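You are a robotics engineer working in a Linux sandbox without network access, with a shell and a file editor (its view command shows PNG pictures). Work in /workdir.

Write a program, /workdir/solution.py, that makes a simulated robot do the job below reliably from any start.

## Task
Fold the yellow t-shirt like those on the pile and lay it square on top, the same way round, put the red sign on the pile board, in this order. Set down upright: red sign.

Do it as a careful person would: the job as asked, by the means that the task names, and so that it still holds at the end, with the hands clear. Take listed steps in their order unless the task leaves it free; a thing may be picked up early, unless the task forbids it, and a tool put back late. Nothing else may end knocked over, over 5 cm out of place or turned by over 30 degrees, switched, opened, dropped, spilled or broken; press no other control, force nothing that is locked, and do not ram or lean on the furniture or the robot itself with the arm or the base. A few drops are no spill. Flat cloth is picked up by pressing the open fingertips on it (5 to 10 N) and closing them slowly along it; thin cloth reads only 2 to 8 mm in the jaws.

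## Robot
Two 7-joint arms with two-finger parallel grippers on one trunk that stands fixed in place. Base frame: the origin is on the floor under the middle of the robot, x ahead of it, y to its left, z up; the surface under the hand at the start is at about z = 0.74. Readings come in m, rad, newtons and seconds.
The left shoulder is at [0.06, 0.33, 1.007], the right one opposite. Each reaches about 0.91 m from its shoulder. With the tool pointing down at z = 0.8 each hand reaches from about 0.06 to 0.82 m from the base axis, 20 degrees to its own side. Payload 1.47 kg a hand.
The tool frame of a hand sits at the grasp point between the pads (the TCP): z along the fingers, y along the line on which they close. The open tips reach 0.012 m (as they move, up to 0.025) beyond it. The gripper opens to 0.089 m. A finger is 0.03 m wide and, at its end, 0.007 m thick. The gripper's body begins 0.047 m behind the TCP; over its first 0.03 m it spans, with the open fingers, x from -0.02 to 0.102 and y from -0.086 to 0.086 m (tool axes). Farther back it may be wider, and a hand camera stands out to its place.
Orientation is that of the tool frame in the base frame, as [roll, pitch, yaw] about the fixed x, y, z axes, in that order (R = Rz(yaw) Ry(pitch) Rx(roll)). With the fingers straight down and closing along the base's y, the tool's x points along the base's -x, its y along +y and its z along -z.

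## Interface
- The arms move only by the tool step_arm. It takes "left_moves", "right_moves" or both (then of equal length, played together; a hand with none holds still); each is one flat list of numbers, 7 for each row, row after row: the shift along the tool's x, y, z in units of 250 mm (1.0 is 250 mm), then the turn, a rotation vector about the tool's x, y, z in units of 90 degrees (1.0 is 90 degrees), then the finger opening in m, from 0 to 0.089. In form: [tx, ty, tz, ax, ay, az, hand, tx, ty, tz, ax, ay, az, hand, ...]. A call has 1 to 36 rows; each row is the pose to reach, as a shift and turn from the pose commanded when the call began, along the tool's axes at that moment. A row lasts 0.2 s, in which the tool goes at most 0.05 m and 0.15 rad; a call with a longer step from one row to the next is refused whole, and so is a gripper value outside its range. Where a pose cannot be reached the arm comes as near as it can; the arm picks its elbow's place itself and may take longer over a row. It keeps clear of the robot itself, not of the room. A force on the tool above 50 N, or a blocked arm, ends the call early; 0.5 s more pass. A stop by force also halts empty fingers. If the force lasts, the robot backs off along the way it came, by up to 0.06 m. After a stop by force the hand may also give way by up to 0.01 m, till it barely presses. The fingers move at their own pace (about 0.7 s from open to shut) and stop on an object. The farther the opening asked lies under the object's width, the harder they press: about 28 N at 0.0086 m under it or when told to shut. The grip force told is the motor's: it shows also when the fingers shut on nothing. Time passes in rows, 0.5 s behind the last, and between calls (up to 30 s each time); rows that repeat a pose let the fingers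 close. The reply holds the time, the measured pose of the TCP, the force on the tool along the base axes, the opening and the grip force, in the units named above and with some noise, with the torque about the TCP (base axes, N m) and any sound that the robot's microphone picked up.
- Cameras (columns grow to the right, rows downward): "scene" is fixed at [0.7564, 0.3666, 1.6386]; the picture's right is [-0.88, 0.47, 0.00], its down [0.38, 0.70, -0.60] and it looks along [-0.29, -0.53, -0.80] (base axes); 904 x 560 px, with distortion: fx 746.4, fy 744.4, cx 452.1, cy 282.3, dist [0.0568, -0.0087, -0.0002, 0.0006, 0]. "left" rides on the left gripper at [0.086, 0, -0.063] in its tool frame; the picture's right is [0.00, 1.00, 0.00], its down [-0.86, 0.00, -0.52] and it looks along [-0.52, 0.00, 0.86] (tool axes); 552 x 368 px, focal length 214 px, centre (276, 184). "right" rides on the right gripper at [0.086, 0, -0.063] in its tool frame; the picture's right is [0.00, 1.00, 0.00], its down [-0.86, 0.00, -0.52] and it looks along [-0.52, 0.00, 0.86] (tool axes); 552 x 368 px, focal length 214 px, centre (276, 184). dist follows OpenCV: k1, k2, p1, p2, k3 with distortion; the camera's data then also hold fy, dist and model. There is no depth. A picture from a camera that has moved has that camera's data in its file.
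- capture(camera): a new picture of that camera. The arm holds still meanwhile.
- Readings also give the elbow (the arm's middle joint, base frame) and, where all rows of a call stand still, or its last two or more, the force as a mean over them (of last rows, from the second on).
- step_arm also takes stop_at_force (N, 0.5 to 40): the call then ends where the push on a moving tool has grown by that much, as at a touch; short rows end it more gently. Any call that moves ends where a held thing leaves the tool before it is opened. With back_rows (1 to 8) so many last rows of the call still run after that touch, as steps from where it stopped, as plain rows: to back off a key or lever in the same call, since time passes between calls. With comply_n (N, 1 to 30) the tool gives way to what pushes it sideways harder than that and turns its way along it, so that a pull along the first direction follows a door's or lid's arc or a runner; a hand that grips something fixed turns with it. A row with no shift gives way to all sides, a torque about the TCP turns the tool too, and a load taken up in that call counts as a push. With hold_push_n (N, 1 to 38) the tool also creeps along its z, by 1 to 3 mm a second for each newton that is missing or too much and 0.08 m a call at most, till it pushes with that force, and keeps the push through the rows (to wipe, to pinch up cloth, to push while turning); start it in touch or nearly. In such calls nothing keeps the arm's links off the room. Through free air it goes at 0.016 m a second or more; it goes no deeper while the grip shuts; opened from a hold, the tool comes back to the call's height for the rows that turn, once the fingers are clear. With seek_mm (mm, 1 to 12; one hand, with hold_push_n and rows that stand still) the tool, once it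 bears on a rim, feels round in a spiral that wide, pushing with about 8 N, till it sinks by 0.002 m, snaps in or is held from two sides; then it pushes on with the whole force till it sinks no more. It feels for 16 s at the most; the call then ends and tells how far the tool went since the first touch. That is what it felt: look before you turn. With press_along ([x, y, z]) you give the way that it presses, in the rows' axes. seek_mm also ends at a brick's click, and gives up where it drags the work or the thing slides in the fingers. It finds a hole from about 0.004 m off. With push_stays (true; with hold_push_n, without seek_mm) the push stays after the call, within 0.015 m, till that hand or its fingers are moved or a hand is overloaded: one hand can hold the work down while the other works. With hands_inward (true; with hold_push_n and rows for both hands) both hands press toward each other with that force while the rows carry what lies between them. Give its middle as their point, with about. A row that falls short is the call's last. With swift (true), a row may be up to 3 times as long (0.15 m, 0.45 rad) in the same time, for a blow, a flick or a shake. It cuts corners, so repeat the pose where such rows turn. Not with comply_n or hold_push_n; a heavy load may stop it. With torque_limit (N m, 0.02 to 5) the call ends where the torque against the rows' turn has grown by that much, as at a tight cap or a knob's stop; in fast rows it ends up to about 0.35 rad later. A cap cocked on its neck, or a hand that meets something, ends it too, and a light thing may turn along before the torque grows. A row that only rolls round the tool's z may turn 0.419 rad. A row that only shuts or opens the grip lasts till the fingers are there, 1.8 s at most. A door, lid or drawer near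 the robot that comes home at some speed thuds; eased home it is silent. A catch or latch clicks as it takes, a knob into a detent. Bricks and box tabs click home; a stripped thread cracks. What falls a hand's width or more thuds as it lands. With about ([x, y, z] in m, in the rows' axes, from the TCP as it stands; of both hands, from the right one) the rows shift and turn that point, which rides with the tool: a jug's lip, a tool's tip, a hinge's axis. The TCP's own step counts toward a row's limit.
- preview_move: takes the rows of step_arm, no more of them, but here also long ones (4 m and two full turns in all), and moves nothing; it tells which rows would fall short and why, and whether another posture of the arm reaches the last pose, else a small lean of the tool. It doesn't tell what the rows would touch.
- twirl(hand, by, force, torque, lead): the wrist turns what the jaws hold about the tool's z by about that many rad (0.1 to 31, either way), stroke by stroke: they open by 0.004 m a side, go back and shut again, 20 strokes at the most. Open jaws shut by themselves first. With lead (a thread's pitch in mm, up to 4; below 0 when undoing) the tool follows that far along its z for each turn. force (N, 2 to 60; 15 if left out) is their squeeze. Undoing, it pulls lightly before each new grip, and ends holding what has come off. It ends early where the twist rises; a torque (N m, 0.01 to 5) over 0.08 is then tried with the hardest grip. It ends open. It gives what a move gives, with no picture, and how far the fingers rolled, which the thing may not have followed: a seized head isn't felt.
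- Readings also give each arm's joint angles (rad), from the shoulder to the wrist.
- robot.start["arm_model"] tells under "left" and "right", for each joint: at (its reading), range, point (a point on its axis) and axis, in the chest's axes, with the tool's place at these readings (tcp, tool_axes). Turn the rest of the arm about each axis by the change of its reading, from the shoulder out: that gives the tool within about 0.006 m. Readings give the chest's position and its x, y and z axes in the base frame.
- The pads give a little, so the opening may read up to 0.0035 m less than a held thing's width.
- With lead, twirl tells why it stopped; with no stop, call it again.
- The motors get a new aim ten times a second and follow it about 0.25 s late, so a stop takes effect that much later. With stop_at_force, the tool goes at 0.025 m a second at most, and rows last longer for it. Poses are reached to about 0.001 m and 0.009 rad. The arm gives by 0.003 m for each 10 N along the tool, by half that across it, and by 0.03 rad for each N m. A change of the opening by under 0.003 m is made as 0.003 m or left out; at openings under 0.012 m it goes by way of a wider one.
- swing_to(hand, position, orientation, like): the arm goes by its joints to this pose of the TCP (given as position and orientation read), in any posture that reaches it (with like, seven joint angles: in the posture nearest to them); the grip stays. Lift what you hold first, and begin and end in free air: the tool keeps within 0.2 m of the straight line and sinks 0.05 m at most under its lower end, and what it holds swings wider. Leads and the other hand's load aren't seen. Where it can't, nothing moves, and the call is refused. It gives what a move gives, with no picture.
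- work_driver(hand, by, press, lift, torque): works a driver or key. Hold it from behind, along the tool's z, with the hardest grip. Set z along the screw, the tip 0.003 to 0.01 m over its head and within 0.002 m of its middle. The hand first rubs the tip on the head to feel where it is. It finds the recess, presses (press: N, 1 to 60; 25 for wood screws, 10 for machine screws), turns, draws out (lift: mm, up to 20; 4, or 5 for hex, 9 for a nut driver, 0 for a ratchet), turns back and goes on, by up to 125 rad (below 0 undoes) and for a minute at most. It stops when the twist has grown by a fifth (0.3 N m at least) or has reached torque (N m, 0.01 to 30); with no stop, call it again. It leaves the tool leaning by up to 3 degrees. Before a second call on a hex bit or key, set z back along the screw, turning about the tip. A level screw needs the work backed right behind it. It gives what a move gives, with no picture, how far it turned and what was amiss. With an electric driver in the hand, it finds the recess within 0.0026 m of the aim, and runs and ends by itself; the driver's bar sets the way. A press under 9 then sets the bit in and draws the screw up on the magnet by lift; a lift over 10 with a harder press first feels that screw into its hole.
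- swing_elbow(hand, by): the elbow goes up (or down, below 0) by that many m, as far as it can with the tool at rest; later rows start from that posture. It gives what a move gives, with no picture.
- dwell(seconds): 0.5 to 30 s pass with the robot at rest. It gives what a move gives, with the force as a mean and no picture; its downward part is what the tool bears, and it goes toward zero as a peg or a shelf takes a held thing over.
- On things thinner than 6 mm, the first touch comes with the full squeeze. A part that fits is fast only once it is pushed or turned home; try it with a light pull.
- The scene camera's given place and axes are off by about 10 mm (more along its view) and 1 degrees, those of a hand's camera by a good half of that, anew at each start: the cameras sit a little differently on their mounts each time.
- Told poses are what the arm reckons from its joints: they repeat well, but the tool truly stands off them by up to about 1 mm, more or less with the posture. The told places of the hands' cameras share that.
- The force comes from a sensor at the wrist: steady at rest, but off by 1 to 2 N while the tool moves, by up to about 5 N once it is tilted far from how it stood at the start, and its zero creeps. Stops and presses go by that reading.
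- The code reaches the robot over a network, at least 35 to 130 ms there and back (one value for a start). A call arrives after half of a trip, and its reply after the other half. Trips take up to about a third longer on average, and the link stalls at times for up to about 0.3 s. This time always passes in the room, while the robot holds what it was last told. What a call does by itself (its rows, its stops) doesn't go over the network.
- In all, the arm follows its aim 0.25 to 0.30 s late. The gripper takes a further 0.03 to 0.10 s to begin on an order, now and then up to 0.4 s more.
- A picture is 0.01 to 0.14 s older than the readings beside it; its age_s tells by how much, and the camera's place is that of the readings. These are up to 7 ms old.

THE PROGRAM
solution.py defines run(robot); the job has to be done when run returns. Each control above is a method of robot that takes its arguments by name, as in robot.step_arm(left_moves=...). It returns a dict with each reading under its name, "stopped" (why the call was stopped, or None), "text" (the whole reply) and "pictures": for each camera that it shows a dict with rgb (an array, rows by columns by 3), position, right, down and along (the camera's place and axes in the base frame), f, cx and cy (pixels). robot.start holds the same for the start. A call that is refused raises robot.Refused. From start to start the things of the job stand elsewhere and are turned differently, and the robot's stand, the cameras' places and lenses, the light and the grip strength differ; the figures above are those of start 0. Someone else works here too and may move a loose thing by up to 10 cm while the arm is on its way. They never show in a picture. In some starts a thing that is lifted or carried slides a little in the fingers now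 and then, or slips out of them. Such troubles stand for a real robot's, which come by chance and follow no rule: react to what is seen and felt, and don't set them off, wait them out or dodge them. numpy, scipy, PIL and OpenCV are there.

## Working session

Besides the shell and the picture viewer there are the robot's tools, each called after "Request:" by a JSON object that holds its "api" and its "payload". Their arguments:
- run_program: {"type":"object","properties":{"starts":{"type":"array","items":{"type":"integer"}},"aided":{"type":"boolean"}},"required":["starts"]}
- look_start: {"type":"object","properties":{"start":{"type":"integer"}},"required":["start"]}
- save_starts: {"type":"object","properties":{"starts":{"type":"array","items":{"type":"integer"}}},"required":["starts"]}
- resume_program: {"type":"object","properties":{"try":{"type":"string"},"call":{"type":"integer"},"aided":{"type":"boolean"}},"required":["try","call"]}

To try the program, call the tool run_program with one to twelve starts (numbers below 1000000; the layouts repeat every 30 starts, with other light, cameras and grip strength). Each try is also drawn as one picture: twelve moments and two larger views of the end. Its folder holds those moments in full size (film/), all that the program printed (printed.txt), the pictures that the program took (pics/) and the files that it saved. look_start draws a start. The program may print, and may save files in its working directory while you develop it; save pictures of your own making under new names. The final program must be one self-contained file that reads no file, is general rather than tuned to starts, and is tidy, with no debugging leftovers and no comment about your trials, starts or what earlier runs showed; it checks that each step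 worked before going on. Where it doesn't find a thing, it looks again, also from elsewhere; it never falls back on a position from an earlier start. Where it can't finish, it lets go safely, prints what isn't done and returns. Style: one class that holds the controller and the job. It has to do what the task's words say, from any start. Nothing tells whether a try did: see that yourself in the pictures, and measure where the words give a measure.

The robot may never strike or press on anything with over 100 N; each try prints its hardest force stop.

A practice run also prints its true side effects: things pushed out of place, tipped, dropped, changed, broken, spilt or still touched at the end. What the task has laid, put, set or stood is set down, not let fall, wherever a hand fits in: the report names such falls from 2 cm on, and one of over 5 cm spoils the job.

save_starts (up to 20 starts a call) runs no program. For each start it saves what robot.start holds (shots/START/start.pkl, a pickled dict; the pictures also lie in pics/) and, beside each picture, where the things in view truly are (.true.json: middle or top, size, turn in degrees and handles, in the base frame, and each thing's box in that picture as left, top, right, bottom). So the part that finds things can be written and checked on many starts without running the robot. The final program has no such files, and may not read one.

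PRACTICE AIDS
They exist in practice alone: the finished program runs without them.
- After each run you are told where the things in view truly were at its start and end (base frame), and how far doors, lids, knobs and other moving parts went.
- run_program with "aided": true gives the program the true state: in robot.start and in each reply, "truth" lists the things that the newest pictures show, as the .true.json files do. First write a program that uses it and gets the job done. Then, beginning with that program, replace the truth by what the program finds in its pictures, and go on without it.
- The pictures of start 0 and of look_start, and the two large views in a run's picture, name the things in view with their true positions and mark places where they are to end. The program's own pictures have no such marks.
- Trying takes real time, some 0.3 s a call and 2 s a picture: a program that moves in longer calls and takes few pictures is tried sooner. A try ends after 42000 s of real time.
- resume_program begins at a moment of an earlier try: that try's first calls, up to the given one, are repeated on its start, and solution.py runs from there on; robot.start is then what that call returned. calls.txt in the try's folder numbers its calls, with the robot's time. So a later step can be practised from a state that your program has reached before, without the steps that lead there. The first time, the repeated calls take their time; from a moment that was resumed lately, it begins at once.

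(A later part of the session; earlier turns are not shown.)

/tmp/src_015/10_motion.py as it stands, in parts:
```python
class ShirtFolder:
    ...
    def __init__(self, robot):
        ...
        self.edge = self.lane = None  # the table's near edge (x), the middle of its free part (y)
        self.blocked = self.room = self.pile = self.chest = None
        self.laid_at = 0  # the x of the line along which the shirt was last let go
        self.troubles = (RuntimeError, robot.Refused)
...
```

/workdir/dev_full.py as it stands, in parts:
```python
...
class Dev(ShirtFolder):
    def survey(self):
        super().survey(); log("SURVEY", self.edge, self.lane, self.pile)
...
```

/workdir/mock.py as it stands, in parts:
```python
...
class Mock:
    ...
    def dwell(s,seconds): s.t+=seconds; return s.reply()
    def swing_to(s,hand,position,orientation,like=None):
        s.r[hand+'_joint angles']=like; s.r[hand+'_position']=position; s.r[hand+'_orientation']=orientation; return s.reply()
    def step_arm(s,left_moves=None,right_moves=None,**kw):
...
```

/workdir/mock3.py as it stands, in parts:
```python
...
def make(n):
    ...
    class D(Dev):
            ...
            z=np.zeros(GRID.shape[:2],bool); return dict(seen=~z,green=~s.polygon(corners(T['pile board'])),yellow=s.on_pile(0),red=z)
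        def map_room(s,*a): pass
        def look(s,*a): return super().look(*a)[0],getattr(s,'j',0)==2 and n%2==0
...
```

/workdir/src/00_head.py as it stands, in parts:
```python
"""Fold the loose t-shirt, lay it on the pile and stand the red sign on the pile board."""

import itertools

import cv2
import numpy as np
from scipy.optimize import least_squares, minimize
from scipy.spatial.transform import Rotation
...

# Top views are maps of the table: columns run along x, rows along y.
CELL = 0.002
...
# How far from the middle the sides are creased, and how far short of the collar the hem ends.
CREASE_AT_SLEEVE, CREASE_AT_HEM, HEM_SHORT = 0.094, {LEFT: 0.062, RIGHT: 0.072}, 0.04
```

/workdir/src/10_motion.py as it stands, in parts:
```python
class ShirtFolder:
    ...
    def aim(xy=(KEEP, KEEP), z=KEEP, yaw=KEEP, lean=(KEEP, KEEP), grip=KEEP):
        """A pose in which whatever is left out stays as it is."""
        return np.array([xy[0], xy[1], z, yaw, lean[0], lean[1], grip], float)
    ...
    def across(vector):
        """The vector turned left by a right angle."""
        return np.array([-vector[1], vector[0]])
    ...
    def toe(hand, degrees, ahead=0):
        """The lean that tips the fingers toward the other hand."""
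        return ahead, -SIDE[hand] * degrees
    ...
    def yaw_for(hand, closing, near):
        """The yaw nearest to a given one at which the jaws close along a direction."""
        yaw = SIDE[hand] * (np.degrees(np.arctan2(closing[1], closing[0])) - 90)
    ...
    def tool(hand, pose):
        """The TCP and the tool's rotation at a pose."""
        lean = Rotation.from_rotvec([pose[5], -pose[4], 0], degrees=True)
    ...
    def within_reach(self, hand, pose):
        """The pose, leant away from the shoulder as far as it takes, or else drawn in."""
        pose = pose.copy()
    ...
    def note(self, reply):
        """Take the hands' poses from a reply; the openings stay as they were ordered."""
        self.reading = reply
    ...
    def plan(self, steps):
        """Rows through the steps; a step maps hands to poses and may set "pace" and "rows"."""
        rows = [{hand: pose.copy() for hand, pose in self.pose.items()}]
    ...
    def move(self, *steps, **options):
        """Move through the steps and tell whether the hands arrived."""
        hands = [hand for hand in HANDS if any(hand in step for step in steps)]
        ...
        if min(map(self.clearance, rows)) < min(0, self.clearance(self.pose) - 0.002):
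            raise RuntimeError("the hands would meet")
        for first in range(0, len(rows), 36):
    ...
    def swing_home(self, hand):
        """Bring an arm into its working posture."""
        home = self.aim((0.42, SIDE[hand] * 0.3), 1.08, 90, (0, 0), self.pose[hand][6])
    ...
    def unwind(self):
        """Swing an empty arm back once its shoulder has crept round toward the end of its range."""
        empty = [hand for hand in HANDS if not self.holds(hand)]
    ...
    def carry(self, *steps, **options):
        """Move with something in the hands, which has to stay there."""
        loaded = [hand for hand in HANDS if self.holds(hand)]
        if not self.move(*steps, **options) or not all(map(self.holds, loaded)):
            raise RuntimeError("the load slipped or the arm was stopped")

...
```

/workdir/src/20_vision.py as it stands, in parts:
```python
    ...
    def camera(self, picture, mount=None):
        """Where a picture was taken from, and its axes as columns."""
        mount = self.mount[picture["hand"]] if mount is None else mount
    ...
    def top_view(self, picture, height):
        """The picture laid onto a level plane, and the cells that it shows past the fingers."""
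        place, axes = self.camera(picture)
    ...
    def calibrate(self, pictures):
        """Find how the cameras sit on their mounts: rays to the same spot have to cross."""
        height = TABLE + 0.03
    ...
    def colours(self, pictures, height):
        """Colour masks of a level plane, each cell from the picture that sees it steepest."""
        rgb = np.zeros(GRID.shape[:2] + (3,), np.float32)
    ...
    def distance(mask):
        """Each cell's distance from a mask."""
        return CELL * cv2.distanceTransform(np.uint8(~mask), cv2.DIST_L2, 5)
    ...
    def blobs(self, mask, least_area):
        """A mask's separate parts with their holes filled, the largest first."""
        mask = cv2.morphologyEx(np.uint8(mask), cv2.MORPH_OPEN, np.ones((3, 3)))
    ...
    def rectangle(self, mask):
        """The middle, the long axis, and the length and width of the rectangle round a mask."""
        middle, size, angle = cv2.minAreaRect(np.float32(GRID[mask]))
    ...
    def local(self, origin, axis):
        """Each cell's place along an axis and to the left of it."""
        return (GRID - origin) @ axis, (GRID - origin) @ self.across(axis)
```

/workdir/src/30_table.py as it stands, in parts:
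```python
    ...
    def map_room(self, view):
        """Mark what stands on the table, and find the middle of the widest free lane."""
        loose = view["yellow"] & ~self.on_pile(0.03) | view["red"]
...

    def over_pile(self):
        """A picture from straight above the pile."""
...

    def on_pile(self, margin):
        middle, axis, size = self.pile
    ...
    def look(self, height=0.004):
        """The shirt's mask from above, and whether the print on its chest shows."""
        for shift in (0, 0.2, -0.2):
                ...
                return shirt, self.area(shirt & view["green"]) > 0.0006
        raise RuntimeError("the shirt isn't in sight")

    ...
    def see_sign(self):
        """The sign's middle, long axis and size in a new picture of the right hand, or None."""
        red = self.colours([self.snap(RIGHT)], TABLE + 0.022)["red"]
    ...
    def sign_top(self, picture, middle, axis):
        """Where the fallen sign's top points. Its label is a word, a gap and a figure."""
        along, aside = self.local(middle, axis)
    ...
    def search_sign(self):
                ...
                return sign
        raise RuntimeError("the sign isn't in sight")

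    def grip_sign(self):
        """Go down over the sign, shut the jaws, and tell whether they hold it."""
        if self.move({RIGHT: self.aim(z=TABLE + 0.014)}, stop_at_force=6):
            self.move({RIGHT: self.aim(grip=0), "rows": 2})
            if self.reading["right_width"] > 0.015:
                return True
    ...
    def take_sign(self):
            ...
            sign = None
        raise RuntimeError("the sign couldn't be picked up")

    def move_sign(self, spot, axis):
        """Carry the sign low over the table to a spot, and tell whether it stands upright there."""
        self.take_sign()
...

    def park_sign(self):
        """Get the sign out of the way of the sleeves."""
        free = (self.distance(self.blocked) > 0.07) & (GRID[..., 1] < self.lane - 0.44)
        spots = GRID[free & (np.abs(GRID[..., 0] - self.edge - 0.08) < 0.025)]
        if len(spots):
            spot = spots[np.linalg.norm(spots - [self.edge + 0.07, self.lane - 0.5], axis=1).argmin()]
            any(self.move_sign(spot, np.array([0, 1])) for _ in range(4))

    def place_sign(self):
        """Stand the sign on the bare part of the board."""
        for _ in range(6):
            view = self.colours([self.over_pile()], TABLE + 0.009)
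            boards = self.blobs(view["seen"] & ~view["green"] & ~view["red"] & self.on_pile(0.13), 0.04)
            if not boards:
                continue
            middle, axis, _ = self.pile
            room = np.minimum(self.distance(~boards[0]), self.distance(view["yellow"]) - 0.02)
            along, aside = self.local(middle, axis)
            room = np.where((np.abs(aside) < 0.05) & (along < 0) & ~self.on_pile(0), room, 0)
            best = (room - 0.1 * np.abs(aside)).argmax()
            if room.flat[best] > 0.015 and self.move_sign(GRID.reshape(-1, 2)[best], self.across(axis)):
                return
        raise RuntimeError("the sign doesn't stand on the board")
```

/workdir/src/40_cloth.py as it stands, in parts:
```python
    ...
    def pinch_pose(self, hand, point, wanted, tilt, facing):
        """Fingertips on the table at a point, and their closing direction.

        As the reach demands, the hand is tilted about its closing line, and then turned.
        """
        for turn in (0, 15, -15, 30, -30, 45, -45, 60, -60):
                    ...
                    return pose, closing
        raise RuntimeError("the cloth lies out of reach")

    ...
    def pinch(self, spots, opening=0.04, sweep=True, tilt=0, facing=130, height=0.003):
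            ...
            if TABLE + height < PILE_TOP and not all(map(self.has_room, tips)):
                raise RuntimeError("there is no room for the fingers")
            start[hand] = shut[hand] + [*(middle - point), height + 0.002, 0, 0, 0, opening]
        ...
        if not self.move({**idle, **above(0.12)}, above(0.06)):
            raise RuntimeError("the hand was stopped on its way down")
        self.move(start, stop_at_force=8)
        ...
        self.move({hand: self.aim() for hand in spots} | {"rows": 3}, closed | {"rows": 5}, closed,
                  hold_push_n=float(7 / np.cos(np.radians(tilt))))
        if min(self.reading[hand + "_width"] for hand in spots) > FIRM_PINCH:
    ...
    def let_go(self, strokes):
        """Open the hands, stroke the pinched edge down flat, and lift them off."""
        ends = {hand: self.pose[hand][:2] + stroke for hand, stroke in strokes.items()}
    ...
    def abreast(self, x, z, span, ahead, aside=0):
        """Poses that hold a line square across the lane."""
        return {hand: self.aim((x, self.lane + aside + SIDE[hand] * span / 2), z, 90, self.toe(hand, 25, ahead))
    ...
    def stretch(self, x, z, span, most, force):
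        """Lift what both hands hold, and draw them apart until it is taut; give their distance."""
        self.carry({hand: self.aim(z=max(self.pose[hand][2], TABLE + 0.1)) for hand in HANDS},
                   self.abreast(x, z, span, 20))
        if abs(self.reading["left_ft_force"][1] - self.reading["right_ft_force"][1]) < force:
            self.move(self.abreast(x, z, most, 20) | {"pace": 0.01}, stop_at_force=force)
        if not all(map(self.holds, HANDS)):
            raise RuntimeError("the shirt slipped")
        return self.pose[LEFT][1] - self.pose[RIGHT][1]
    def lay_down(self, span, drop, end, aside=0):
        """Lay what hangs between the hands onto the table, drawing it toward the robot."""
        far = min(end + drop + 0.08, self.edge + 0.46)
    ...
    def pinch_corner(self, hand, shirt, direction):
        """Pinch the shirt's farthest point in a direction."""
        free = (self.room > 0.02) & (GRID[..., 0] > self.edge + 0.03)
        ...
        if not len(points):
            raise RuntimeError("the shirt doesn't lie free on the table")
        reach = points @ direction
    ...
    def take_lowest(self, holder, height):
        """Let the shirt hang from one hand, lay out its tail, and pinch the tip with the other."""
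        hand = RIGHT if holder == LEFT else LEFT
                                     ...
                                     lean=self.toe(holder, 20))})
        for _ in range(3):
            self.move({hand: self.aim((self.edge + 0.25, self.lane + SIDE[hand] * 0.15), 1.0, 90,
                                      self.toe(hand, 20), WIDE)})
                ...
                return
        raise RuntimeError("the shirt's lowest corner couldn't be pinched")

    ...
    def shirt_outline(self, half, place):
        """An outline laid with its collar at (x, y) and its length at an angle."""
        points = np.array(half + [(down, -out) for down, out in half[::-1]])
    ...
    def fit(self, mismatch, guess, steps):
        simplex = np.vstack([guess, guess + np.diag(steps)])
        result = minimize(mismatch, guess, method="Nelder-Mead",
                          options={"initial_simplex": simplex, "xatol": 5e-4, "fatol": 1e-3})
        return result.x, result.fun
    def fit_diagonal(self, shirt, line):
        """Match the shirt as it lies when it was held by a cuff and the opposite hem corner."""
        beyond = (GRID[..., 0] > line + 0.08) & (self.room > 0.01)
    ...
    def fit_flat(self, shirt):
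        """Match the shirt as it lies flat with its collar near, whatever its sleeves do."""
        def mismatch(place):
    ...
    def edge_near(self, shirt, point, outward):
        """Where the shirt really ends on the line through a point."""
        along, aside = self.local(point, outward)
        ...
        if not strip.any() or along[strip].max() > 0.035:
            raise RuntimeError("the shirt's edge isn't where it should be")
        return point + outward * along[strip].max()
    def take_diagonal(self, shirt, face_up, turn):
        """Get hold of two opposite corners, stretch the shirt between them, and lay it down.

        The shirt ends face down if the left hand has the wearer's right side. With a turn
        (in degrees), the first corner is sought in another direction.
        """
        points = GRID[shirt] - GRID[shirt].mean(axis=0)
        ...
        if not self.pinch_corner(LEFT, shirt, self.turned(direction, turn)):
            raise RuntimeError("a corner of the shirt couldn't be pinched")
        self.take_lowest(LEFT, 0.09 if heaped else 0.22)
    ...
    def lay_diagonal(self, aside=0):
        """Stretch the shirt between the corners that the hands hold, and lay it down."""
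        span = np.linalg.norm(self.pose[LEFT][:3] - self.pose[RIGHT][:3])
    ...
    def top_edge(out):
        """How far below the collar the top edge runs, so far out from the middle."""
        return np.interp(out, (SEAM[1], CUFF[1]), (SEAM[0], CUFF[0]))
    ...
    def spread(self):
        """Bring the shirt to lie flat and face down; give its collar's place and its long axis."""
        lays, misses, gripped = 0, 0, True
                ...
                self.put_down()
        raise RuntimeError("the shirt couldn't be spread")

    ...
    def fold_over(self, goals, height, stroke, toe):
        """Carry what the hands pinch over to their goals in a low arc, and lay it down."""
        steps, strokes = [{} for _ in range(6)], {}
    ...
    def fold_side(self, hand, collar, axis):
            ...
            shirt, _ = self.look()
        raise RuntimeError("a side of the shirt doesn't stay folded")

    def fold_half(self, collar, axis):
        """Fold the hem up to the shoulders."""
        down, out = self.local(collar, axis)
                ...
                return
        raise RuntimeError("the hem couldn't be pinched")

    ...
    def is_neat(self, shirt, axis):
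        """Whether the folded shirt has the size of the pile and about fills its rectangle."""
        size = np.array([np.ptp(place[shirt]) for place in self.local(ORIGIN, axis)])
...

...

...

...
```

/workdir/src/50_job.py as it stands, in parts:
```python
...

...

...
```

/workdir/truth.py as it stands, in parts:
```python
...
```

```bash
cd /workdir && python - <<'E'
def sub(f,a,b):
    s=open(f).read(); assert s.count(a)==1,(f,a,s.count(a)); open(f,'w').write(s.replace(a,b))
def between(f,a,b,new):
    s=open(f).read(); i=s.index(a); j=s.index(b,i) if b else len(s); open(f,'w').write(s[:i]+new+s[j:])
H,M,V,T,C,J=['src/'+x+'.py' for x in ('00_head','10_motion','20_vision','30_table','40_cloth','50_job')]
sub(H,'RIGHT: 0.072}, 0.04','RIGHT: 0.072}, 0.045')
sub(C,'> 0.85 * size.prod()','> 0.84 * size.prod()')
between(T,'    def survey(','    def map_room(','''    def look_round(self, back, out):
        """Pictures of the table from both hands, which stand so much farther back and out."""
        pictures = []
        for x, y, z, yaw, ahead, toe in SURVEY:
            self.move({hand: self.aim((x - back, SIDE[hand] * (y + out)), z, yaw,
                                      self.toe(hand, toe, ahead), WIDE) for hand in HANDS})
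            pictures += [self.snap(hand) for hand in HANDS]
        return pictures

    def survey(self):
        """Calibrate the cameras, and find the table's edge, the pile and room to work."""
        for hand in (RIGHT, LEFT):
            self.swing_home(hand)
        pictures = []
        for back, out in ((0, 0), (0.06, 0.12)):
            pictures += self.look_round(back, out)
            self.calibrate(pictures)
            self.balance(pictures)
            view = self.colours(pictures, TABLE)
            top = view["green"][np.abs(GRID[:, 0, 1]) < 0.35].mean(axis=0) > 0.4
            self.edge = GRID[0, top.argmax(), 0]
            yellow = self.blobs(view["yellow"] & (GRID[..., 0] < self.edge + 0.6), 0.015)
            if top.any() and len(yellow) > 1:
                break
        else:
            raise RuntimeError("the table with its shirts isn't in sight")
        # The pile is the yellow patch that has its board around it, not the table top.
        pile = min(yellow, key=lambda blob: view["green"][self.distance(blob) < 0.02].mean())
        self.pile = self.rectangle(pile)
        self.map_room(view)
        self.measure_pile()

''')
sub(H,'''# Top views are''','''# Where both hands take their first pictures: x, y to their own side, z, yaw, lean ahead, lean inward.
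SURVEY = [
    (0.48, 0.18, 1.0, 30, -10, 10), (0.55, 0.25, 1.03, 90, 10, 30), (0.52, 0.17, 1.0, 200, 25, 0),
    (0.56, 0.15, 0.98, 270, 10, -5), (0.55, 0.36, 1.03, 130, 5, 15),
]

# Top views are''')
f=M if 'self.blocked = self.room' in open(M).read() else H
sub(f,'''        self.blocked = self.room = self.pile = self.chest = None
''','''        self.blocked = np.zeros(GRID.shape[:2], bool)  # the cells on which something stands
        self.room = None  # how much room a finger has in each cell
        self.pile = self.chest = None  # the pile's middle, axis and size, and the print on top of it
''')
between(T,'    def over_pile(','    def on_pile(','''    def pile_views(self, height):
        """Colour masks from straight above the pile and then, if more are needed, from beside it."""
        for offset in ([0.04, 0.05], [0.12, 0.0], [0.12, 0.11]):
            self.move({RIGHT: self.aim(self.pile[0] - offset, 0.99, 90, self.toe(RIGHT, 25), WIDE)})
            yield self.colours([self.snap(RIGHT)], height)

    def pile_top(self, height):
        """The pile's mask, and the middle of the print that shows on it."""
        around = np.linalg.norm(GRID - self.pile[0], axis=2) < 0.25
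        for view in self.pile_views(height):
            for mask in self.blobs(view["yellow"] & around, 0.018)[:1]:
                hull = self.polygon(cv2.convexHull(np.float32(GRID[mask]))[:, 0])
                prints = self.blobs(view["green"] & (self.distance(~hull) > 0.006), 0.0008)
                if prints:
                    return mask, GRID[prints[0]].mean(axis=0)
        raise RuntimeError("no shirt shows its front on the pile")

    def measure_pile(self):
        """The pile's middle, the direction of its collars, and its length and width."""
        mask, self.chest = self.pile_top(PILE_TOP - 0.01)
        middle, axis, size = self.rectangle(mask)
        self.pile = middle, axis * np.sign(axis @ (middle - self.chest)), size

''')
between(T,'    def park_sign(',None,'''    def park_sign(self):
        """Get the sign out of the way of the sleeves, if there is a free spot for it."""
        free = (self.distance(self.blocked) > 0.07) & (GRID[..., 1] < self.lane - 0.44)
        spots = GRID[free & (np.abs(GRID[..., 0] - self.edge - 0.08) < 0.025)]
        if not len(spots):
            return
        spot = spots[np.linalg.norm(spots - [self.edge + 0.07, self.lane - 0.5], axis=1).argmin()]
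        for _ in range(6):
            if self.move_sign(spot, np.array([0, 1])):
                return
        raise RuntimeError("the sign couldn't be stood aside")

    def board_spot(self):
        """The roomiest spot on the bare part of the board."""
        along, aside = self.local(*self.pile[:2])
        bare = (np.abs(aside) < 0.05) & (along < 0) & ~self.on_pile(0)
        for view in self.pile_views(TABLE + 0.009):
            wood = view["seen"] & ~view["green"] & ~view["red"] & self.on_pile(0.13)
            for board in self.blobs(wood, 0.04)[:1]:
                room = bare * np.minimum(self.distance(~board), self.distance(view["yellow"]) - 0.02)
                best = (room - 0.1 * np.abs(aside)).argmax()
                if room.flat[best] > 0.015:
                    return GRID.reshape(-1, 2)[best]
        raise RuntimeError("no room for the sign shows on the board")

    def place_sign(self):
        for _ in range(6):
            if self.move_sign(self.board_spot(), self.across(self.pile[1])):
                return
        raise RuntimeError("the sign doesn't stand on the board")

''')
sub(C,'''        if chest is None:
            return np.inf
''','')
sub(C,'''        for _ in range(3):
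            self.move({hand: self.aim((self.edge + 0.25, self.lane''','''        for x in (0.25, 0.28, 0.31):
            self.move({hand: self.aim((self.edge + x, self.lane''')
sub(J,'''        except self.troubles as trouble:
            print("Stopped:", trouble)''','''        except Exception as trouble:
            print("Stopped:", trouble)''')
E
cat src/*.py | awk '{ if (length>100) c++; if (length>110) d++ } END {print NR, c, d}'; cat src/*.py | awk 'length>108 {print NR": "$0}'; head -c 300 src/10_motion.py; tail -5 src/00_head.py; head -3 src/40_cloth.py
```

```text
1039 43 9
298:         """Cancel each camera's colour cast and brightness; nothing on the table is less red than its top."""
304:             self.gain[hand] = TABLE_COLOUR / np.median(rgb[(rgb[:, 0] >= low) & (rgb[:, 0] <= high)], axis=0)
505:         self.move({RIGHT: self.aim(grip=opening), "rows": 2}, {RIGHT: self.aim(z=TABLE + 0.1), "pace": 0.025},
524:             hover = self.aim(middle, TABLE + 0.07, self.yaw_for(RIGHT, self.across(axis), 100), (0, 0), 0.07)
643:         return {hand: self.aim((x, self.lane + aside + SIDE[hand] * span / 2), z, 90, self.toe(hand, 25, ahead))
683:                    {holder: self.aim((self.edge / 2 + 0.16, self.lane + SIDE[holder] * 0.11), TABLE + height,
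784:         """If a shoulder lies too near to something, lay the shirt again farther aside; tell whether it did."""
827:                     gripped = self.lay_by_shoulders(shirt, flat, *((0.18, 0.016) if gripped else (0.165, 0.024)))
861:             return np.array([np.clip(down[score > score.max() - 0.003].mean(), 0.03, HEM[0] - 0.02), score.max()])
896:                 spots[hand] = collar + (hem - inset) * axis + aside * self.across(axis), self.unit(axis + outward)
897:                 goals[hand] = collar + (HEM_SHORT + inset + HEM[0] - min(hem, HEM[0])) * axis + half * outward
908:         return np.abs(size - self.pile[2] - [0.003, 0.009]).max() < 0.025 and self.area(shirt) > 0.84 * size.prod()
958:         past = max(np.abs(place[mask]).max() - half for place, half in zip(self.local(middle, axis), size / 2))
959:         return max(past, 0.6 * abs((chest - self.chest) @ axis), abs((chest - self.chest) @ self.across(axis)))
1037:                 self.move({hand: self.aim(grip=0.06), "rows": 3}, {hand: self.aim(z=max(self.pose[hand][2], 0.98))})

class ShirtFolder:
    """Drives both arms through the job.

    A pose is [x, y, z, yaw, lean x, lean y, opening] of the fingertips. The yaw is in degrees
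    and mirrored between the hands: at 0 the camera faces the robot, at 90 the other hand.
    The lean tips the fingers from straight down towOUTLINE = [(0.018, 0.02), (0.0, 0.054), NECK, SEAM, CUFF, CUFF_LOW, ARMPIT, HEM]
TRUNK = OUTLINE[:4] + [(0.1, 0.19), ARMPIT, HEM]
# How far from the middle the sides are creased, and how far short of the collar the hem ends.
CREASE_AT_SLEEVE, CREASE_AT_HEM, HEM_SHORT = 0.094, {LEFT: 0.062, RIGHT: 0.072}, 0.045

    # ---- Handling cloth ----

    def pinch_pose(self, hand, point, wanted, tilt, facing):
```

```bash
cd /workdir && cat src/*.py > /tmp/before.py && cat > final.py <<'E'
"""Fold the loose t-shirt, lay it on the pile and stand the red sign on the pile board.

The shirt is hung from its lowest corners until two opposite ones are in the hands, then taken
by its shoulders and laid flat, face down. Its sides are folded in and its hem up. Lifted by
that last crease and laid onto the pile, it comes to lie face up. Every step is judged in
pictures from the hand cameras, and done again if it went wrong.
"""

import itertools

import cv2
import numpy as np
from scipy.optimize import least_squares, minimize
from scipy.spatial.transform import Rotation

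# The robot.
LEFT, RIGHT = HANDS = ("left", "right")
SIDE = {LEFT: 1, RIGHT: -1}
SHOULDER = {hand: np.array([0.06, SIDE[hand] * 0.33, 1.007]) for hand in HANDS}
POSTURE = [0.1, -0.3, 0.0, 1.8, 0.0, 1.0, -1.4]  # elbow up, wrist in mid range
TIP = 0.025  # from the TCP to the fingertips
WIDE = 0.089  # the open jaws
FIRM_PINCH = 0.0014  # less cloth than this in the jaws doesn't bear a pull
KEEP = np.nan  # in a pose: this part stays as it is
# Balls (x, y, z, radius) that enclose a hand, in tool axes.
HULL = np.array([
    [0, 0.02, 0.005, 0.016], [0, -0.02, 0.005, 0.016], [0, 0.04, -0.035, 0.025],
    [0, -0.04, -0.035, 0.025], [0.075, 0, -0.075, 0.035], [0, 0, -0.1, 0.055],
    [0, 0, -0.16, 0.055], [0, 0, -0.23, 0.055],
])
# Where both hands take their first pictures: x, y to their own side, z, yaw, lean ahead and inward.
SURVEY = [
    (0.48, 0.18, 1.0, 30, -10, 10), (0.55, 0.25, 1.03, 90, 10, 30), (0.52, 0.17, 1.0, 200, 25, 0),
    (0.56, 0.15, 0.98, 270, 10, -5), (0.55, 0.36, 1.03, 130, 5, 15),
]

# The table and what stands on it.
TABLE = 0.74
TABLE_COLOUR = np.array([104, 130, 115])
PILE_TOP = TABLE + 0.05
SIGN_THICK = 0.0315  # seen from above, the sign is thinner than this while it stands
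# Top views are maps of the table: columns run along x, rows along y.
CELL = 0.002
ORIGIN = np.array([0.1, -0.8])
GRID = ORIGIN + CELL * np.dstack(np.meshgrid(np.arange(450), np.arange(750)))
X, Y = GRID[..., 0], GRID[..., 1]

# Half the outline of the flat shirt: (down from the collar, out from the middle).
NECK, SEAM, CUFF, CUFF_LOW = (0.012, 0.064), (0.044, 0.137), (0.113, 0.257), (0.2, 0.2)
ARMPIT, HEM = (0.183, 0.156), (0.435, 0.153)
OUTLINE = [(0.018, 0.02), (0.0, 0.054), NECK, SEAM, CUFF, CUFF_LOW, ARMPIT, HEM]
TRUNK = OUTLINE[:4] + [(0.1, 0.19), ARMPIT, HEM]
# How far from the middle the sides are creased, and how far short of the collar the hem ends.
CREASE_AT_SLEEVE, CREASE_AT_HEM, HEM_SHORT = 0.094, {LEFT: 0.062, RIGHT: 0.072}, 0.045

# After so many seconds a passable fold is kept, and the shirt is no longer spread anew.
LAST_REFOLD, LAST_SPREAD = 1400, 2400


class ShirtFolder:
    """Drives both arms through the job.

    A pose is [x, y, z, yaw, lean x, lean y, opening] of the fingertips. The yaw is in degrees
    and mirrored between the hands: at 0 the camera faces the robot, at 90 the other hand.
    The lean tips the fingers from straight down toward +x and +y, in degrees.
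    """

    def __init__(self, robot):
        self.robot = robot
        self.troubles = (RuntimeError, robot.Refused)
        self.reading = robot.start
        self.pose = {hand: self.aim((0, 0), 0, 90, (0, 0), WIDE) for hand in HANDS}
        self.mount = {hand: np.zeros(6) for hand in HANDS}  # each camera's shift and turn
        self.gain = {hand: np.ones(3) for hand in HANDS}  # each camera's colour correction
        self.edge = None  # the x of the table's near edge
        self.lane = None  # the y of the middle of the table's free part
        self.blocked = np.zeros(X.shape, bool)  # the cells on which something stands
        self.room = None  # how much room a finger has in each cell
        self.pile = None  # the pile's middle, the direction of its collars, its length and width
        self.chest = None  # the middle of the print on the pile's top shirt
        self.laid_at = 0  # the x of the line along which the shirt was last let go
        self.note(robot.start)

    # ---- Geometry ----

    @staticmethod
    def aim(xy=(KEEP, KEEP), z=KEEP, yaw=KEEP, lean=(KEEP, KEEP), grip=KEEP):
        """A pose in which whatever is left out stays as it is."""
        return np.array([xy[0], xy[1], z, yaw, lean[0], lean[1], grip], float)

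    @staticmethod
    def raised(pose, height):
        return pose + [0, 0, height, 0, 0, 0, 0]

    @staticmethod
    def unit(vector):
        return np.asarray(vector, float) / max(np.linalg.norm(vector), 1e-9)

    @staticmethod
    def across(vector):
        """The vector turned left by a right angle."""
        return np.array([-vector[1], vector[0]])

    def turned(self, vector, degrees):
        angle = np.radians(degrees)
        return np.cos(angle) * vector + np.sin(angle) * self.across(vector)

    @staticmethod
    def toe(hand, degrees, ahead=0):
        """The lean that tips the fingers toward the other hand."""
        return ahead, -SIDE[hand] * degrees

    @staticmethod
    def yaw_for(hand, closing, near):
        """The yaw nearest to a given one at which the jaws close along a direction."""
        yaw = SIDE[hand] * (np.degrees(np.arctan2(closing[1], closing[0])) - 90)
        return np.clip(near + (yaw - near + 90) % 180 - 90, 0, 305)

    @staticmethod
    def tool(hand, pose):
        """The TCP and the tool's rotation at a pose."""
        lean = Rotation.from_rotvec([pose[5], -pose[4], 0], degrees=True)
        turn = lean * Rotation.from_euler("yz", [180, SIDE[hand] * pose[3]], degrees=True)
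        return pose[:3] - turn.apply([0, 0, TIP]), turn

    def reaches(self, hand, pose):
        """Whether the wrist lies within the arm's length at a pose."""
        tcp, turn = self.tool(hand, pose)
        along = turn.apply([0, 0, 1])
        arm = tcp - SHOULDER[hand]
        wrist = arm - 0.247 * along - 0.076 * self.unit(arm - (arm @ along) * along)
        return np.linalg.norm(wrist) < 0.638

    def within_reach(self, hand, pose):
        """The pose, leant away from the shoulder as far as it takes, or else drawn in."""
        pose = pose.copy()
        arm = pose[:3] - SHOULDER[hand]
        outward = self.unit(arm[:2])
        stretched = outward * (np.degrees(np.arccos(-self.unit(arm)[2])) - 16)
        for _ in range(150):
            if self.reaches(hand, pose):
                break
            if np.linalg.norm(stretched - pose[4:6]) > 2:
                pose[4:6] += 2 * self.unit(stretched - pose[4:6])
            else:
                pose[:2] -= 0.003 * outward
        return pose

    def clearance(self, poses):
        """The gap between the two hands."""
        balls = []
        for hand in HANDS:
            tcp, turn = self.tool(hand, poses[hand])
            balls.append(tcp + turn.apply(HULL[:, :3]))
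        apart = np.linalg.norm(balls[0][:, None] - balls[1], axis=2)
        return (apart - HULL[:, 3, None] - HULL[:, 3]).min()

    # ---- Motion ----

    def note(self, reply):
        """Take the hands' poses from a reply; the openings stay as they were ordered."""
        self.reading = reply
        for hand, pose in self.pose.items():
            turn = Rotation.from_euler("xyz", reply[hand + "_orientation"])
            along = turn.apply([0, 0, 1])
            lean = self.unit(along[:2]) * np.degrees(np.arccos(np.clip(-along[2], -1, 1)))
            upright = Rotation.from_rotvec([-lean[1], lean[0], 0], degrees=True) * turn
            ahead = upright.apply([-1, 0, 0])
            yaw = SIDE[hand] * np.degrees(np.arctan2(ahead[1], ahead[0]))
            pose[:3] = reply[hand + "_position"] + TIP * along
            pose[3] += (yaw - pose[3] + 180) % 360 - 180
            pose[4:6] = lean

    def plan(self, steps):
        """Rows through the steps; a step maps hands to poses and may set "pace" and "rows"."""
        rows = [{hand: pose.copy() for hand, pose in self.pose.items()}]
        for step in steps:
            start, change = rows[-1], {}
            count = step.get("rows", 1)
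            for hand in HANDS:
                goal = start[hand]
                if hand in step:
                    goal = self.within_reach(hand, np.where(np.isnan(step[hand]), goal, step[hand]))
                change[hand] = goal - start[hand]
                way = np.linalg.norm(change[hand][:3]) / step.get("pace", 0.045)
                turn = (abs(change[hand][3]) + np.linalg.norm(change[hand][4:6])) / 8
                count = max(count, int(np.ceil(max(way, turn))))
            for share in np.arange(1, count + 1) / count:
                rows.append({hand: start[hand] + share * change[hand] for hand in HANDS})
        return rows[1:]

    def tool_moves(self, hand, rows):
        """A hand's rows in the form that step_arm takes."""
        tcp, turn = self.tool(hand, self.pose[hand])
        moves = []
        for row in rows:
            to_tcp, to_turn = self.tool(hand, row[hand])
            moves += (turn.inv().apply(to_tcp - tcp) / 0.25).tolist()
            moves += ((turn.inv() * to_turn).as_rotvec() / (np.pi / 2)).tolist()
            moves.append(float(np.clip(row[hand][6], 0, WIDE)))
        return moves

    def move(self, *steps, **options):
        """Move through the steps and tell whether the hands arrived."""
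        hands = [hand for hand in HANDS if any(hand in step for step in steps)]
        rows = self.plan(steps)
        if min(map(self.clearance, rows)) < min(0, self.clearance(self.pose) - 0.002):
            raise RuntimeError("the hands would meet")
        for first in range(0, len(rows), 36):
            part = rows[first:first + 36]
            moves = {hand + "_moves": self.tool_moves(hand, part) for hand in hands}
            reply = self.robot.step_arm(**moves, **options)
            self.pose = {hand: pose.copy() for hand, pose in part[-1].items()}
            self.note(reply)
            short = max(np.linalg.norm(self.pose[hand][:3] - part[-1][hand][:3]) for hand in hands)
            if reply["stopped"] or (short > 0.01 and "hold_push_n" not in options):
                return False
        return True

    def holds(self, hand):
        return self.pose[hand][6] < 0.001 and self.reading[hand + "_width"] > 0.0004

    def carry(self, *steps):
        """Move with something in the hands, which has to stay there."""
        loaded = [hand for hand in HANDS if self.holds(hand)]
        if not self.move(*steps) or not all(map(self.holds, loaded)):
            raise RuntimeError("the load slipped or the arm was stopped")

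    def rest(self, hand):
        """Where a hand waits, clear of the work."""
        return self.aim((self.edge + 0.16, self.lane + SIDE[hand] * 0.38), 1.03, 90, (0, 0), WIDE)

    def looking(self, hand, xy, z, toe):
        """A pose from which the hand's camera looks down."""
        return self.aim(xy, z, 90, self.toe(hand, toe), WIDE)

    def swing_home(self, hand):
        """Bring an arm into its working posture."""
        home = self.aim((0.42, SIDE[hand] * 0.3), 1.08, 90, (0, 0), self.pose[hand][6])
        tcp, turn = self.tool(hand, home)
        reply = self.robot.swing_to(hand=hand, position=tcp.tolist(), like=POSTURE,
                                    orientation=turn.as_euler("xyz").tolist())
        self.pose[hand] = home
        self.note(reply)

    def unwind(self):
        """Swing an empty arm back once its shoulder has crept round toward the end of its range."""
        empty = [hand for hand in HANDS if not self.holds(hand)]
        for hand in empty:
            if abs(self.reading[hand + "_joint angles"][0]) > 0.75:
                self.move({other: self.rest(other) for other in empty})
                self.swing_home(hand)

    # ---- Pictures ----

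    def snap(self, hand):
        return dict(self.robot.capture(camera=hand)["pictures"][hand], hand=hand)

    def camera(self, picture, mount=None):
        """Where a picture was taken from, and its axes as columns."""
        mount = self.mount[picture["hand"]] if mount is None else mount
        axes = np.column_stack([picture["right"], picture["down"], picture["along"]])
        place = picture["position"] + axes @ mount[:3]
        return place, axes @ Rotation.from_rotvec(mount[3:]).as_matrix()

    def top_view(self, picture, height):
        """The picture laid onto a level plane, and the cells that it shows past the fingers."""
        place, axes = self.camera(picture)
        rays = (GRID - place[:2]) @ axes[:2] + (height - place[2]) * axes[2]
        depth = np.maximum(rays[..., 2], 1e-3)
        column = (picture["cx"] - 0.5 + picture["f"] * rays[..., 0] / depth).astype(np.float32)
        row = (picture["cy"] - 0.5 + picture["f"] * rays[..., 1] / depth).astype(np.float32)
        rgb = np.asarray(picture["rgb"], np.uint8)
        aside = np.abs(column - picture["cx"])
        fingers = (row > 200) & (aside > 62) & (aside < row - 60)
        seen = (aside < rgb.shape[1] / 2 - 2) & (row > 1) & (row < 305) & ~fingers
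        return cv2.remap(rgb, column, row, cv2.INTER_LINEAR, borderMode=cv2.BORDER_REPLICATE), seen

    def features(self, picture):
        """A picture's marked spots: their rough places, their rays in its axes, and their looks."""
        height = TABLE + 0.03
        sift = cv2.SIFT_create(contrastThreshold=0.01)
        rgb, seen = self.top_view(picture, height)
        grey = cv2.cvtColor(rgb, cv2.COLOR_RGB2GRAY)
        points = sift.detect(grey, cv2.erode(np.uint8(seen), np.ones((7, 7))))
        points = list({point.pt: point for point in points}.values())
        for point in points:
            point.angle = 0
        points, looks = sift.compute(grey, points)
        spots = ORIGIN + CELL * np.array([point.pt for point in points]).reshape(-1, 2)
        place, axes = self.camera(picture)
        rays = (np.column_stack([spots, np.full(len(spots), height)]) - place) @ axes
        return spots, rays / np.linalg.norm(rays, axis=1, keepdims=True), looks

    def calibrate(self, pictures):
        """Find how the cameras sit on their mounts: rays to the same spot have to cross."""
        spots, rays, looks = zip(*map(self.features, pictures))
        pairs = []
        for a, b in itertools.combinations(range(len(pictures)), 2):
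            if min(len(spots[a]), len(spots[b])) < 10:
                continue
            matches = cv2.BFMatcher().knnMatch(looks[a], looks[b], k=2)
            found = [(best.queryIdx, best.trainIdx) for best, other in matches
                     if best.distance < 0.7 * other.distance]
            i, j = np.array(found, int).reshape(-1, 2).T
            near = np.linalg.norm(spots[a][i] - spots[b][j], axis=1) < 0.08
            pairs.append((a, b, rays[a][i[near]], rays[b][j[near]]))

        def mounts(values):
            return dict(zip(HANDS, values.reshape(2, 6) * ([0.005] * 3 + [0.01] * 3)))

        def misses(values):
            mount = mounts(values)
            cameras = [self.camera(picture, mount[picture["hand"]]) for picture in pictures]
            gaps = [0.3 * values]
            for a, b, rays_a, rays_b in pairs:
                across = np.cross(rays_a @ cameras[a][1].T, rays_b @ cameras[b][1].T)
                across /= np.maximum(np.linalg.norm(across, axis=1, keepdims=True), 0.1)
                gaps.append(across @ (cameras[a][0] - cameras[b][0]) / 0.001)
            return np.concatenate(gaps)

        values = np.zeros(12)
        for scale in (3.0, 0.7):
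            values = least_squares(misses, values, loss="cauchy", f_scale=scale).x
        self.mount = mounts(values)

    def balance(self, pictures):
        """Cancel each camera's colour cast by the table top, which is the least red thing there."""
        middle = (np.abs(X - 0.6) < 0.18) & (np.abs(Y) < 0.5)
        for hand in HANDS:
            views = [self.top_view(shot, TABLE) for shot in pictures if shot["hand"] == hand]
            rgb = np.concatenate([view[seen & middle] for view, seen in views])
            low, high = np.percentile(rgb[:, 0], [15, 55])
            top = rgb[(rgb[:, 0] >= low) & (rgb[:, 0] <= high)]
            self.gain[hand] = TABLE_COLOUR / np.median(top, axis=0)

    def colours(self, pictures, height):
        """Colour masks of a level plane, each cell from the picture that sees it steepest."""
        rgb = np.zeros(X.shape + (3,), np.float32)
        least = np.full(X.shape, np.inf)
        for picture in pictures:
            view, seen = self.top_view(picture, height)
            place = self.camera(picture)[0]
            slant = np.linalg.norm(GRID - place[:2], axis=2) / (place[2] - height)
            steeper = seen & (slant < least)
            rgb[steeper] = view[steeper] * self.gain[picture["hand"]]
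            least[steeper] = slant[steeper]
        red, green, blue = np.moveaxis(cv2.GaussianBlur(rgb, (0, 0), 0.7) + 4, 2, 0)
        warmth, yellowness = (red - green) / (red + green), (green - blue) / (green + blue)
        seen = np.isfinite(least)
        return {
            "seen": seen,
            "yellow": seen & (yellowness > 0.29) & (warmth > -0.09) & (warmth < 0.22),
            "green": seen & (warmth < -0.05) & (yellowness < 0.25) & (green > 30) & (red < 180),
            "red": seen & (warmth > 0.25) & (yellowness < 0.14) & (red > 55),
        }

    # ---- Masks ----

    @staticmethod
    def distance(mask):
        """Each cell's distance from a mask."""
        return CELL * cv2.distanceTransform(np.uint8(~mask), cv2.DIST_L2, 5)

    @staticmethod
    def area(mask):
        return np.count_nonzero(mask) * CELL ** 2

    @staticmethod
    def closed(mask):
        return cv2.morphologyEx(np.uint8(mask), cv2.MORPH_CLOSE, np.ones((5, 5))) > 0

    @staticmethod
    def opened(mask, cells):
        return cv2.morphologyEx(np.uint8(mask), cv2.MORPH_OPEN, np.ones((cells, cells)))

    @staticmethod
    def polygon(corners):
        mask = np.zeros(X.shape, np.uint8)
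        cv2.fillPoly(mask, [np.int32(np.round(16 * (corners - ORIGIN) / CELL))], 1, shift=4)
        return mask > 0

    def blobs(self, mask, least_area):
        """A mask's separate parts with their holes filled, the largest first."""
        rims = cv2.findContours(self.opened(mask, 3), cv2.RETR_EXTERNAL, cv2.CHAIN_APPROX_SIMPLE)[0]
        return [self.polygon(ORIGIN + CELL * rim[:, 0])
                for rim in sorted(rims, key=cv2.contourArea, reverse=True)
                if cv2.contourArea(rim) * CELL ** 2 > least_area]

    def rectangle(self, mask):
        """The middle, the long axis, and the length and width of the rectangle round a mask."""
        middle, size, angle = cv2.minAreaRect(np.float32(GRID[mask]))
        axis = np.array([np.cos(np.radians(angle)), np.sin(np.radians(angle))])
        axis = axis if size[0] > size[1] else self.across(axis)
        return np.array(middle), axis, np.array(sorted(size, reverse=True))

    def local(self, origin, axis):
        """Each cell's place along an axis and to the left of it."""
        return (GRID - origin) @ axis, (GRID - origin) @ self.across(axis)

    # ---- The table ----

    def look_round(self, back, out):
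        """Pictures of the table from both hands, which stand so much farther back and out."""
        pictures = []
        for x, y, z, yaw, ahead, toe in SURVEY:
            self.move({hand: self.aim((x - back, SIDE[hand] * (y + out)), z, yaw,
                                      self.toe(hand, toe, ahead), WIDE) for hand in HANDS})
            pictures += [self.snap(hand) for hand in HANDS]
        return pictures

    def survey(self):
        """Calibrate the cameras, and find the table's edge, the pile and room to work."""
        for hand in (RIGHT, LEFT):
            self.swing_home(hand)
        pictures = []
        for back, out in ((0, 0), (0.06, 0.12)):
            pictures += self.look_round(back, out)
            self.calibrate(pictures)
            self.balance(pictures)
            view = self.colours(pictures, TABLE)
            top = view["green"][np.abs(Y[:, 0]) < 0.35].mean(axis=0) > 0.4
            self.edge = X[0, top.argmax()]
            yellow = self.blobs(view["yellow"] & (X < self.edge + 0.6), 0.015)
            if top.any() and len(yellow) > 1:
                break
        else:
            raise RuntimeError("the table with its shirts isn't in sight")
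        # The pile is the yellow patch that has its board around it, not the table top.
        pile = min(yellow, key=lambda blob: view["green"][self.distance(blob) < 0.02].mean())
        self.pile = self.rectangle(pile)
        self.map_room(view)
        self.measure_pile()

    def map_room(self, view):
        """Mark what stands on the table, and find the middle of the widest free lane."""
        loose = view["yellow"] & ~self.on_pile(0.03) | view["red"]
        shown = view["seen"] & (self.distance(loose) > 0.015)
        self.blocked[shown] = self.opened(shown & ~view["green"], 4)[shown]
        on_table = self.blocked & (np.abs(X - self.edge - 0.265) < 0.255)
        self.blocked = sum(self.blobs(on_table, 0.004), np.zeros_like(on_table))
        # The pile's board is flat; anything else may be tall and overhang its foot.
        tall = self.blocked & ~self.on_pile(0.15)
        self.room = np.minimum(self.distance(self.blocked) - 0.01, self.distance(tall) - 0.035)
        taken = (self.room[:, X[0] < self.edge + 0.46] < 0).any(axis=1)
        width = self.distance((taken | (np.abs(Y[:, 0]) > 0.45))[:, None])
        self.lane = Y[width.argmax(), 0]

    def room_at(self, point):
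        row, column = np.round((point - ORIGIN) / CELL).astype(int)[::-1]
        return self.room[np.clip(row, 0, X.shape[0] - 1), np.clip(column, 0, X.shape[1] - 1)]

    def pile_views(self, height):
        """Colour masks from straight above the pile and then, if more are needed, from near it."""
        for offset in ([0.04, 0.05], [0.12, 0.0], [0.12, 0.11]):
            self.move({RIGHT: self.looking(RIGHT, self.pile[0] - offset, 0.99, 25)})
            yield self.colours([self.snap(RIGHT)], height)

    def pile_top(self, height):
        """The pile's mask, and the middle of the print that shows on it."""
        around = np.linalg.norm(GRID - self.pile[0], axis=2) < 0.25
        for view in self.pile_views(height):
            for mask in self.blobs(view["yellow"] & around, 0.018)[:1]:
                hull = self.polygon(cv2.convexHull(np.float32(GRID[mask]))[:, 0])
                prints = self.blobs(view["green"] & (self.distance(~hull) > 0.006), 0.0008)
                if prints:
                    return mask, GRID[prints[0]].mean(axis=0)
        raise RuntimeError("no shirt shows its front on the pile")

    def measure_pile(self):
        """Find where the pile is now; its collars lie at the end away from the print."""
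        mask, self.chest = self.pile_top(PILE_TOP - 0.01)
        middle, axis, size = self.rectangle(mask)
        self.pile = middle, axis * np.sign(axis @ (middle - self.chest)), size

    def on_pile(self, margin):
        middle, axis, size = self.pile
        along, aside = self.local(middle, axis)
        return (np.abs(along) < size[0] / 2 + margin) & (np.abs(aside) < size[1] / 2 + margin)

    def find_shirt(self, view, least_area=0.008):
        blobs = self.blobs(self.closed(view["yellow"] & ~self.on_pile(0.025)), least_area)
        return blobs[0] if blobs else None

    def look(self, height=0.004):
        """The shirt's mask from above, and whether the print on its chest shows."""
        for shift in (0, 0.2, -0.2):
            x, y = self.edge + 0.22, self.lane + shift
            self.move({hand: self.looking(hand, (x, y + SIDE[hand] * 0.17), 1.04, 20)
                       for hand in HANDS})
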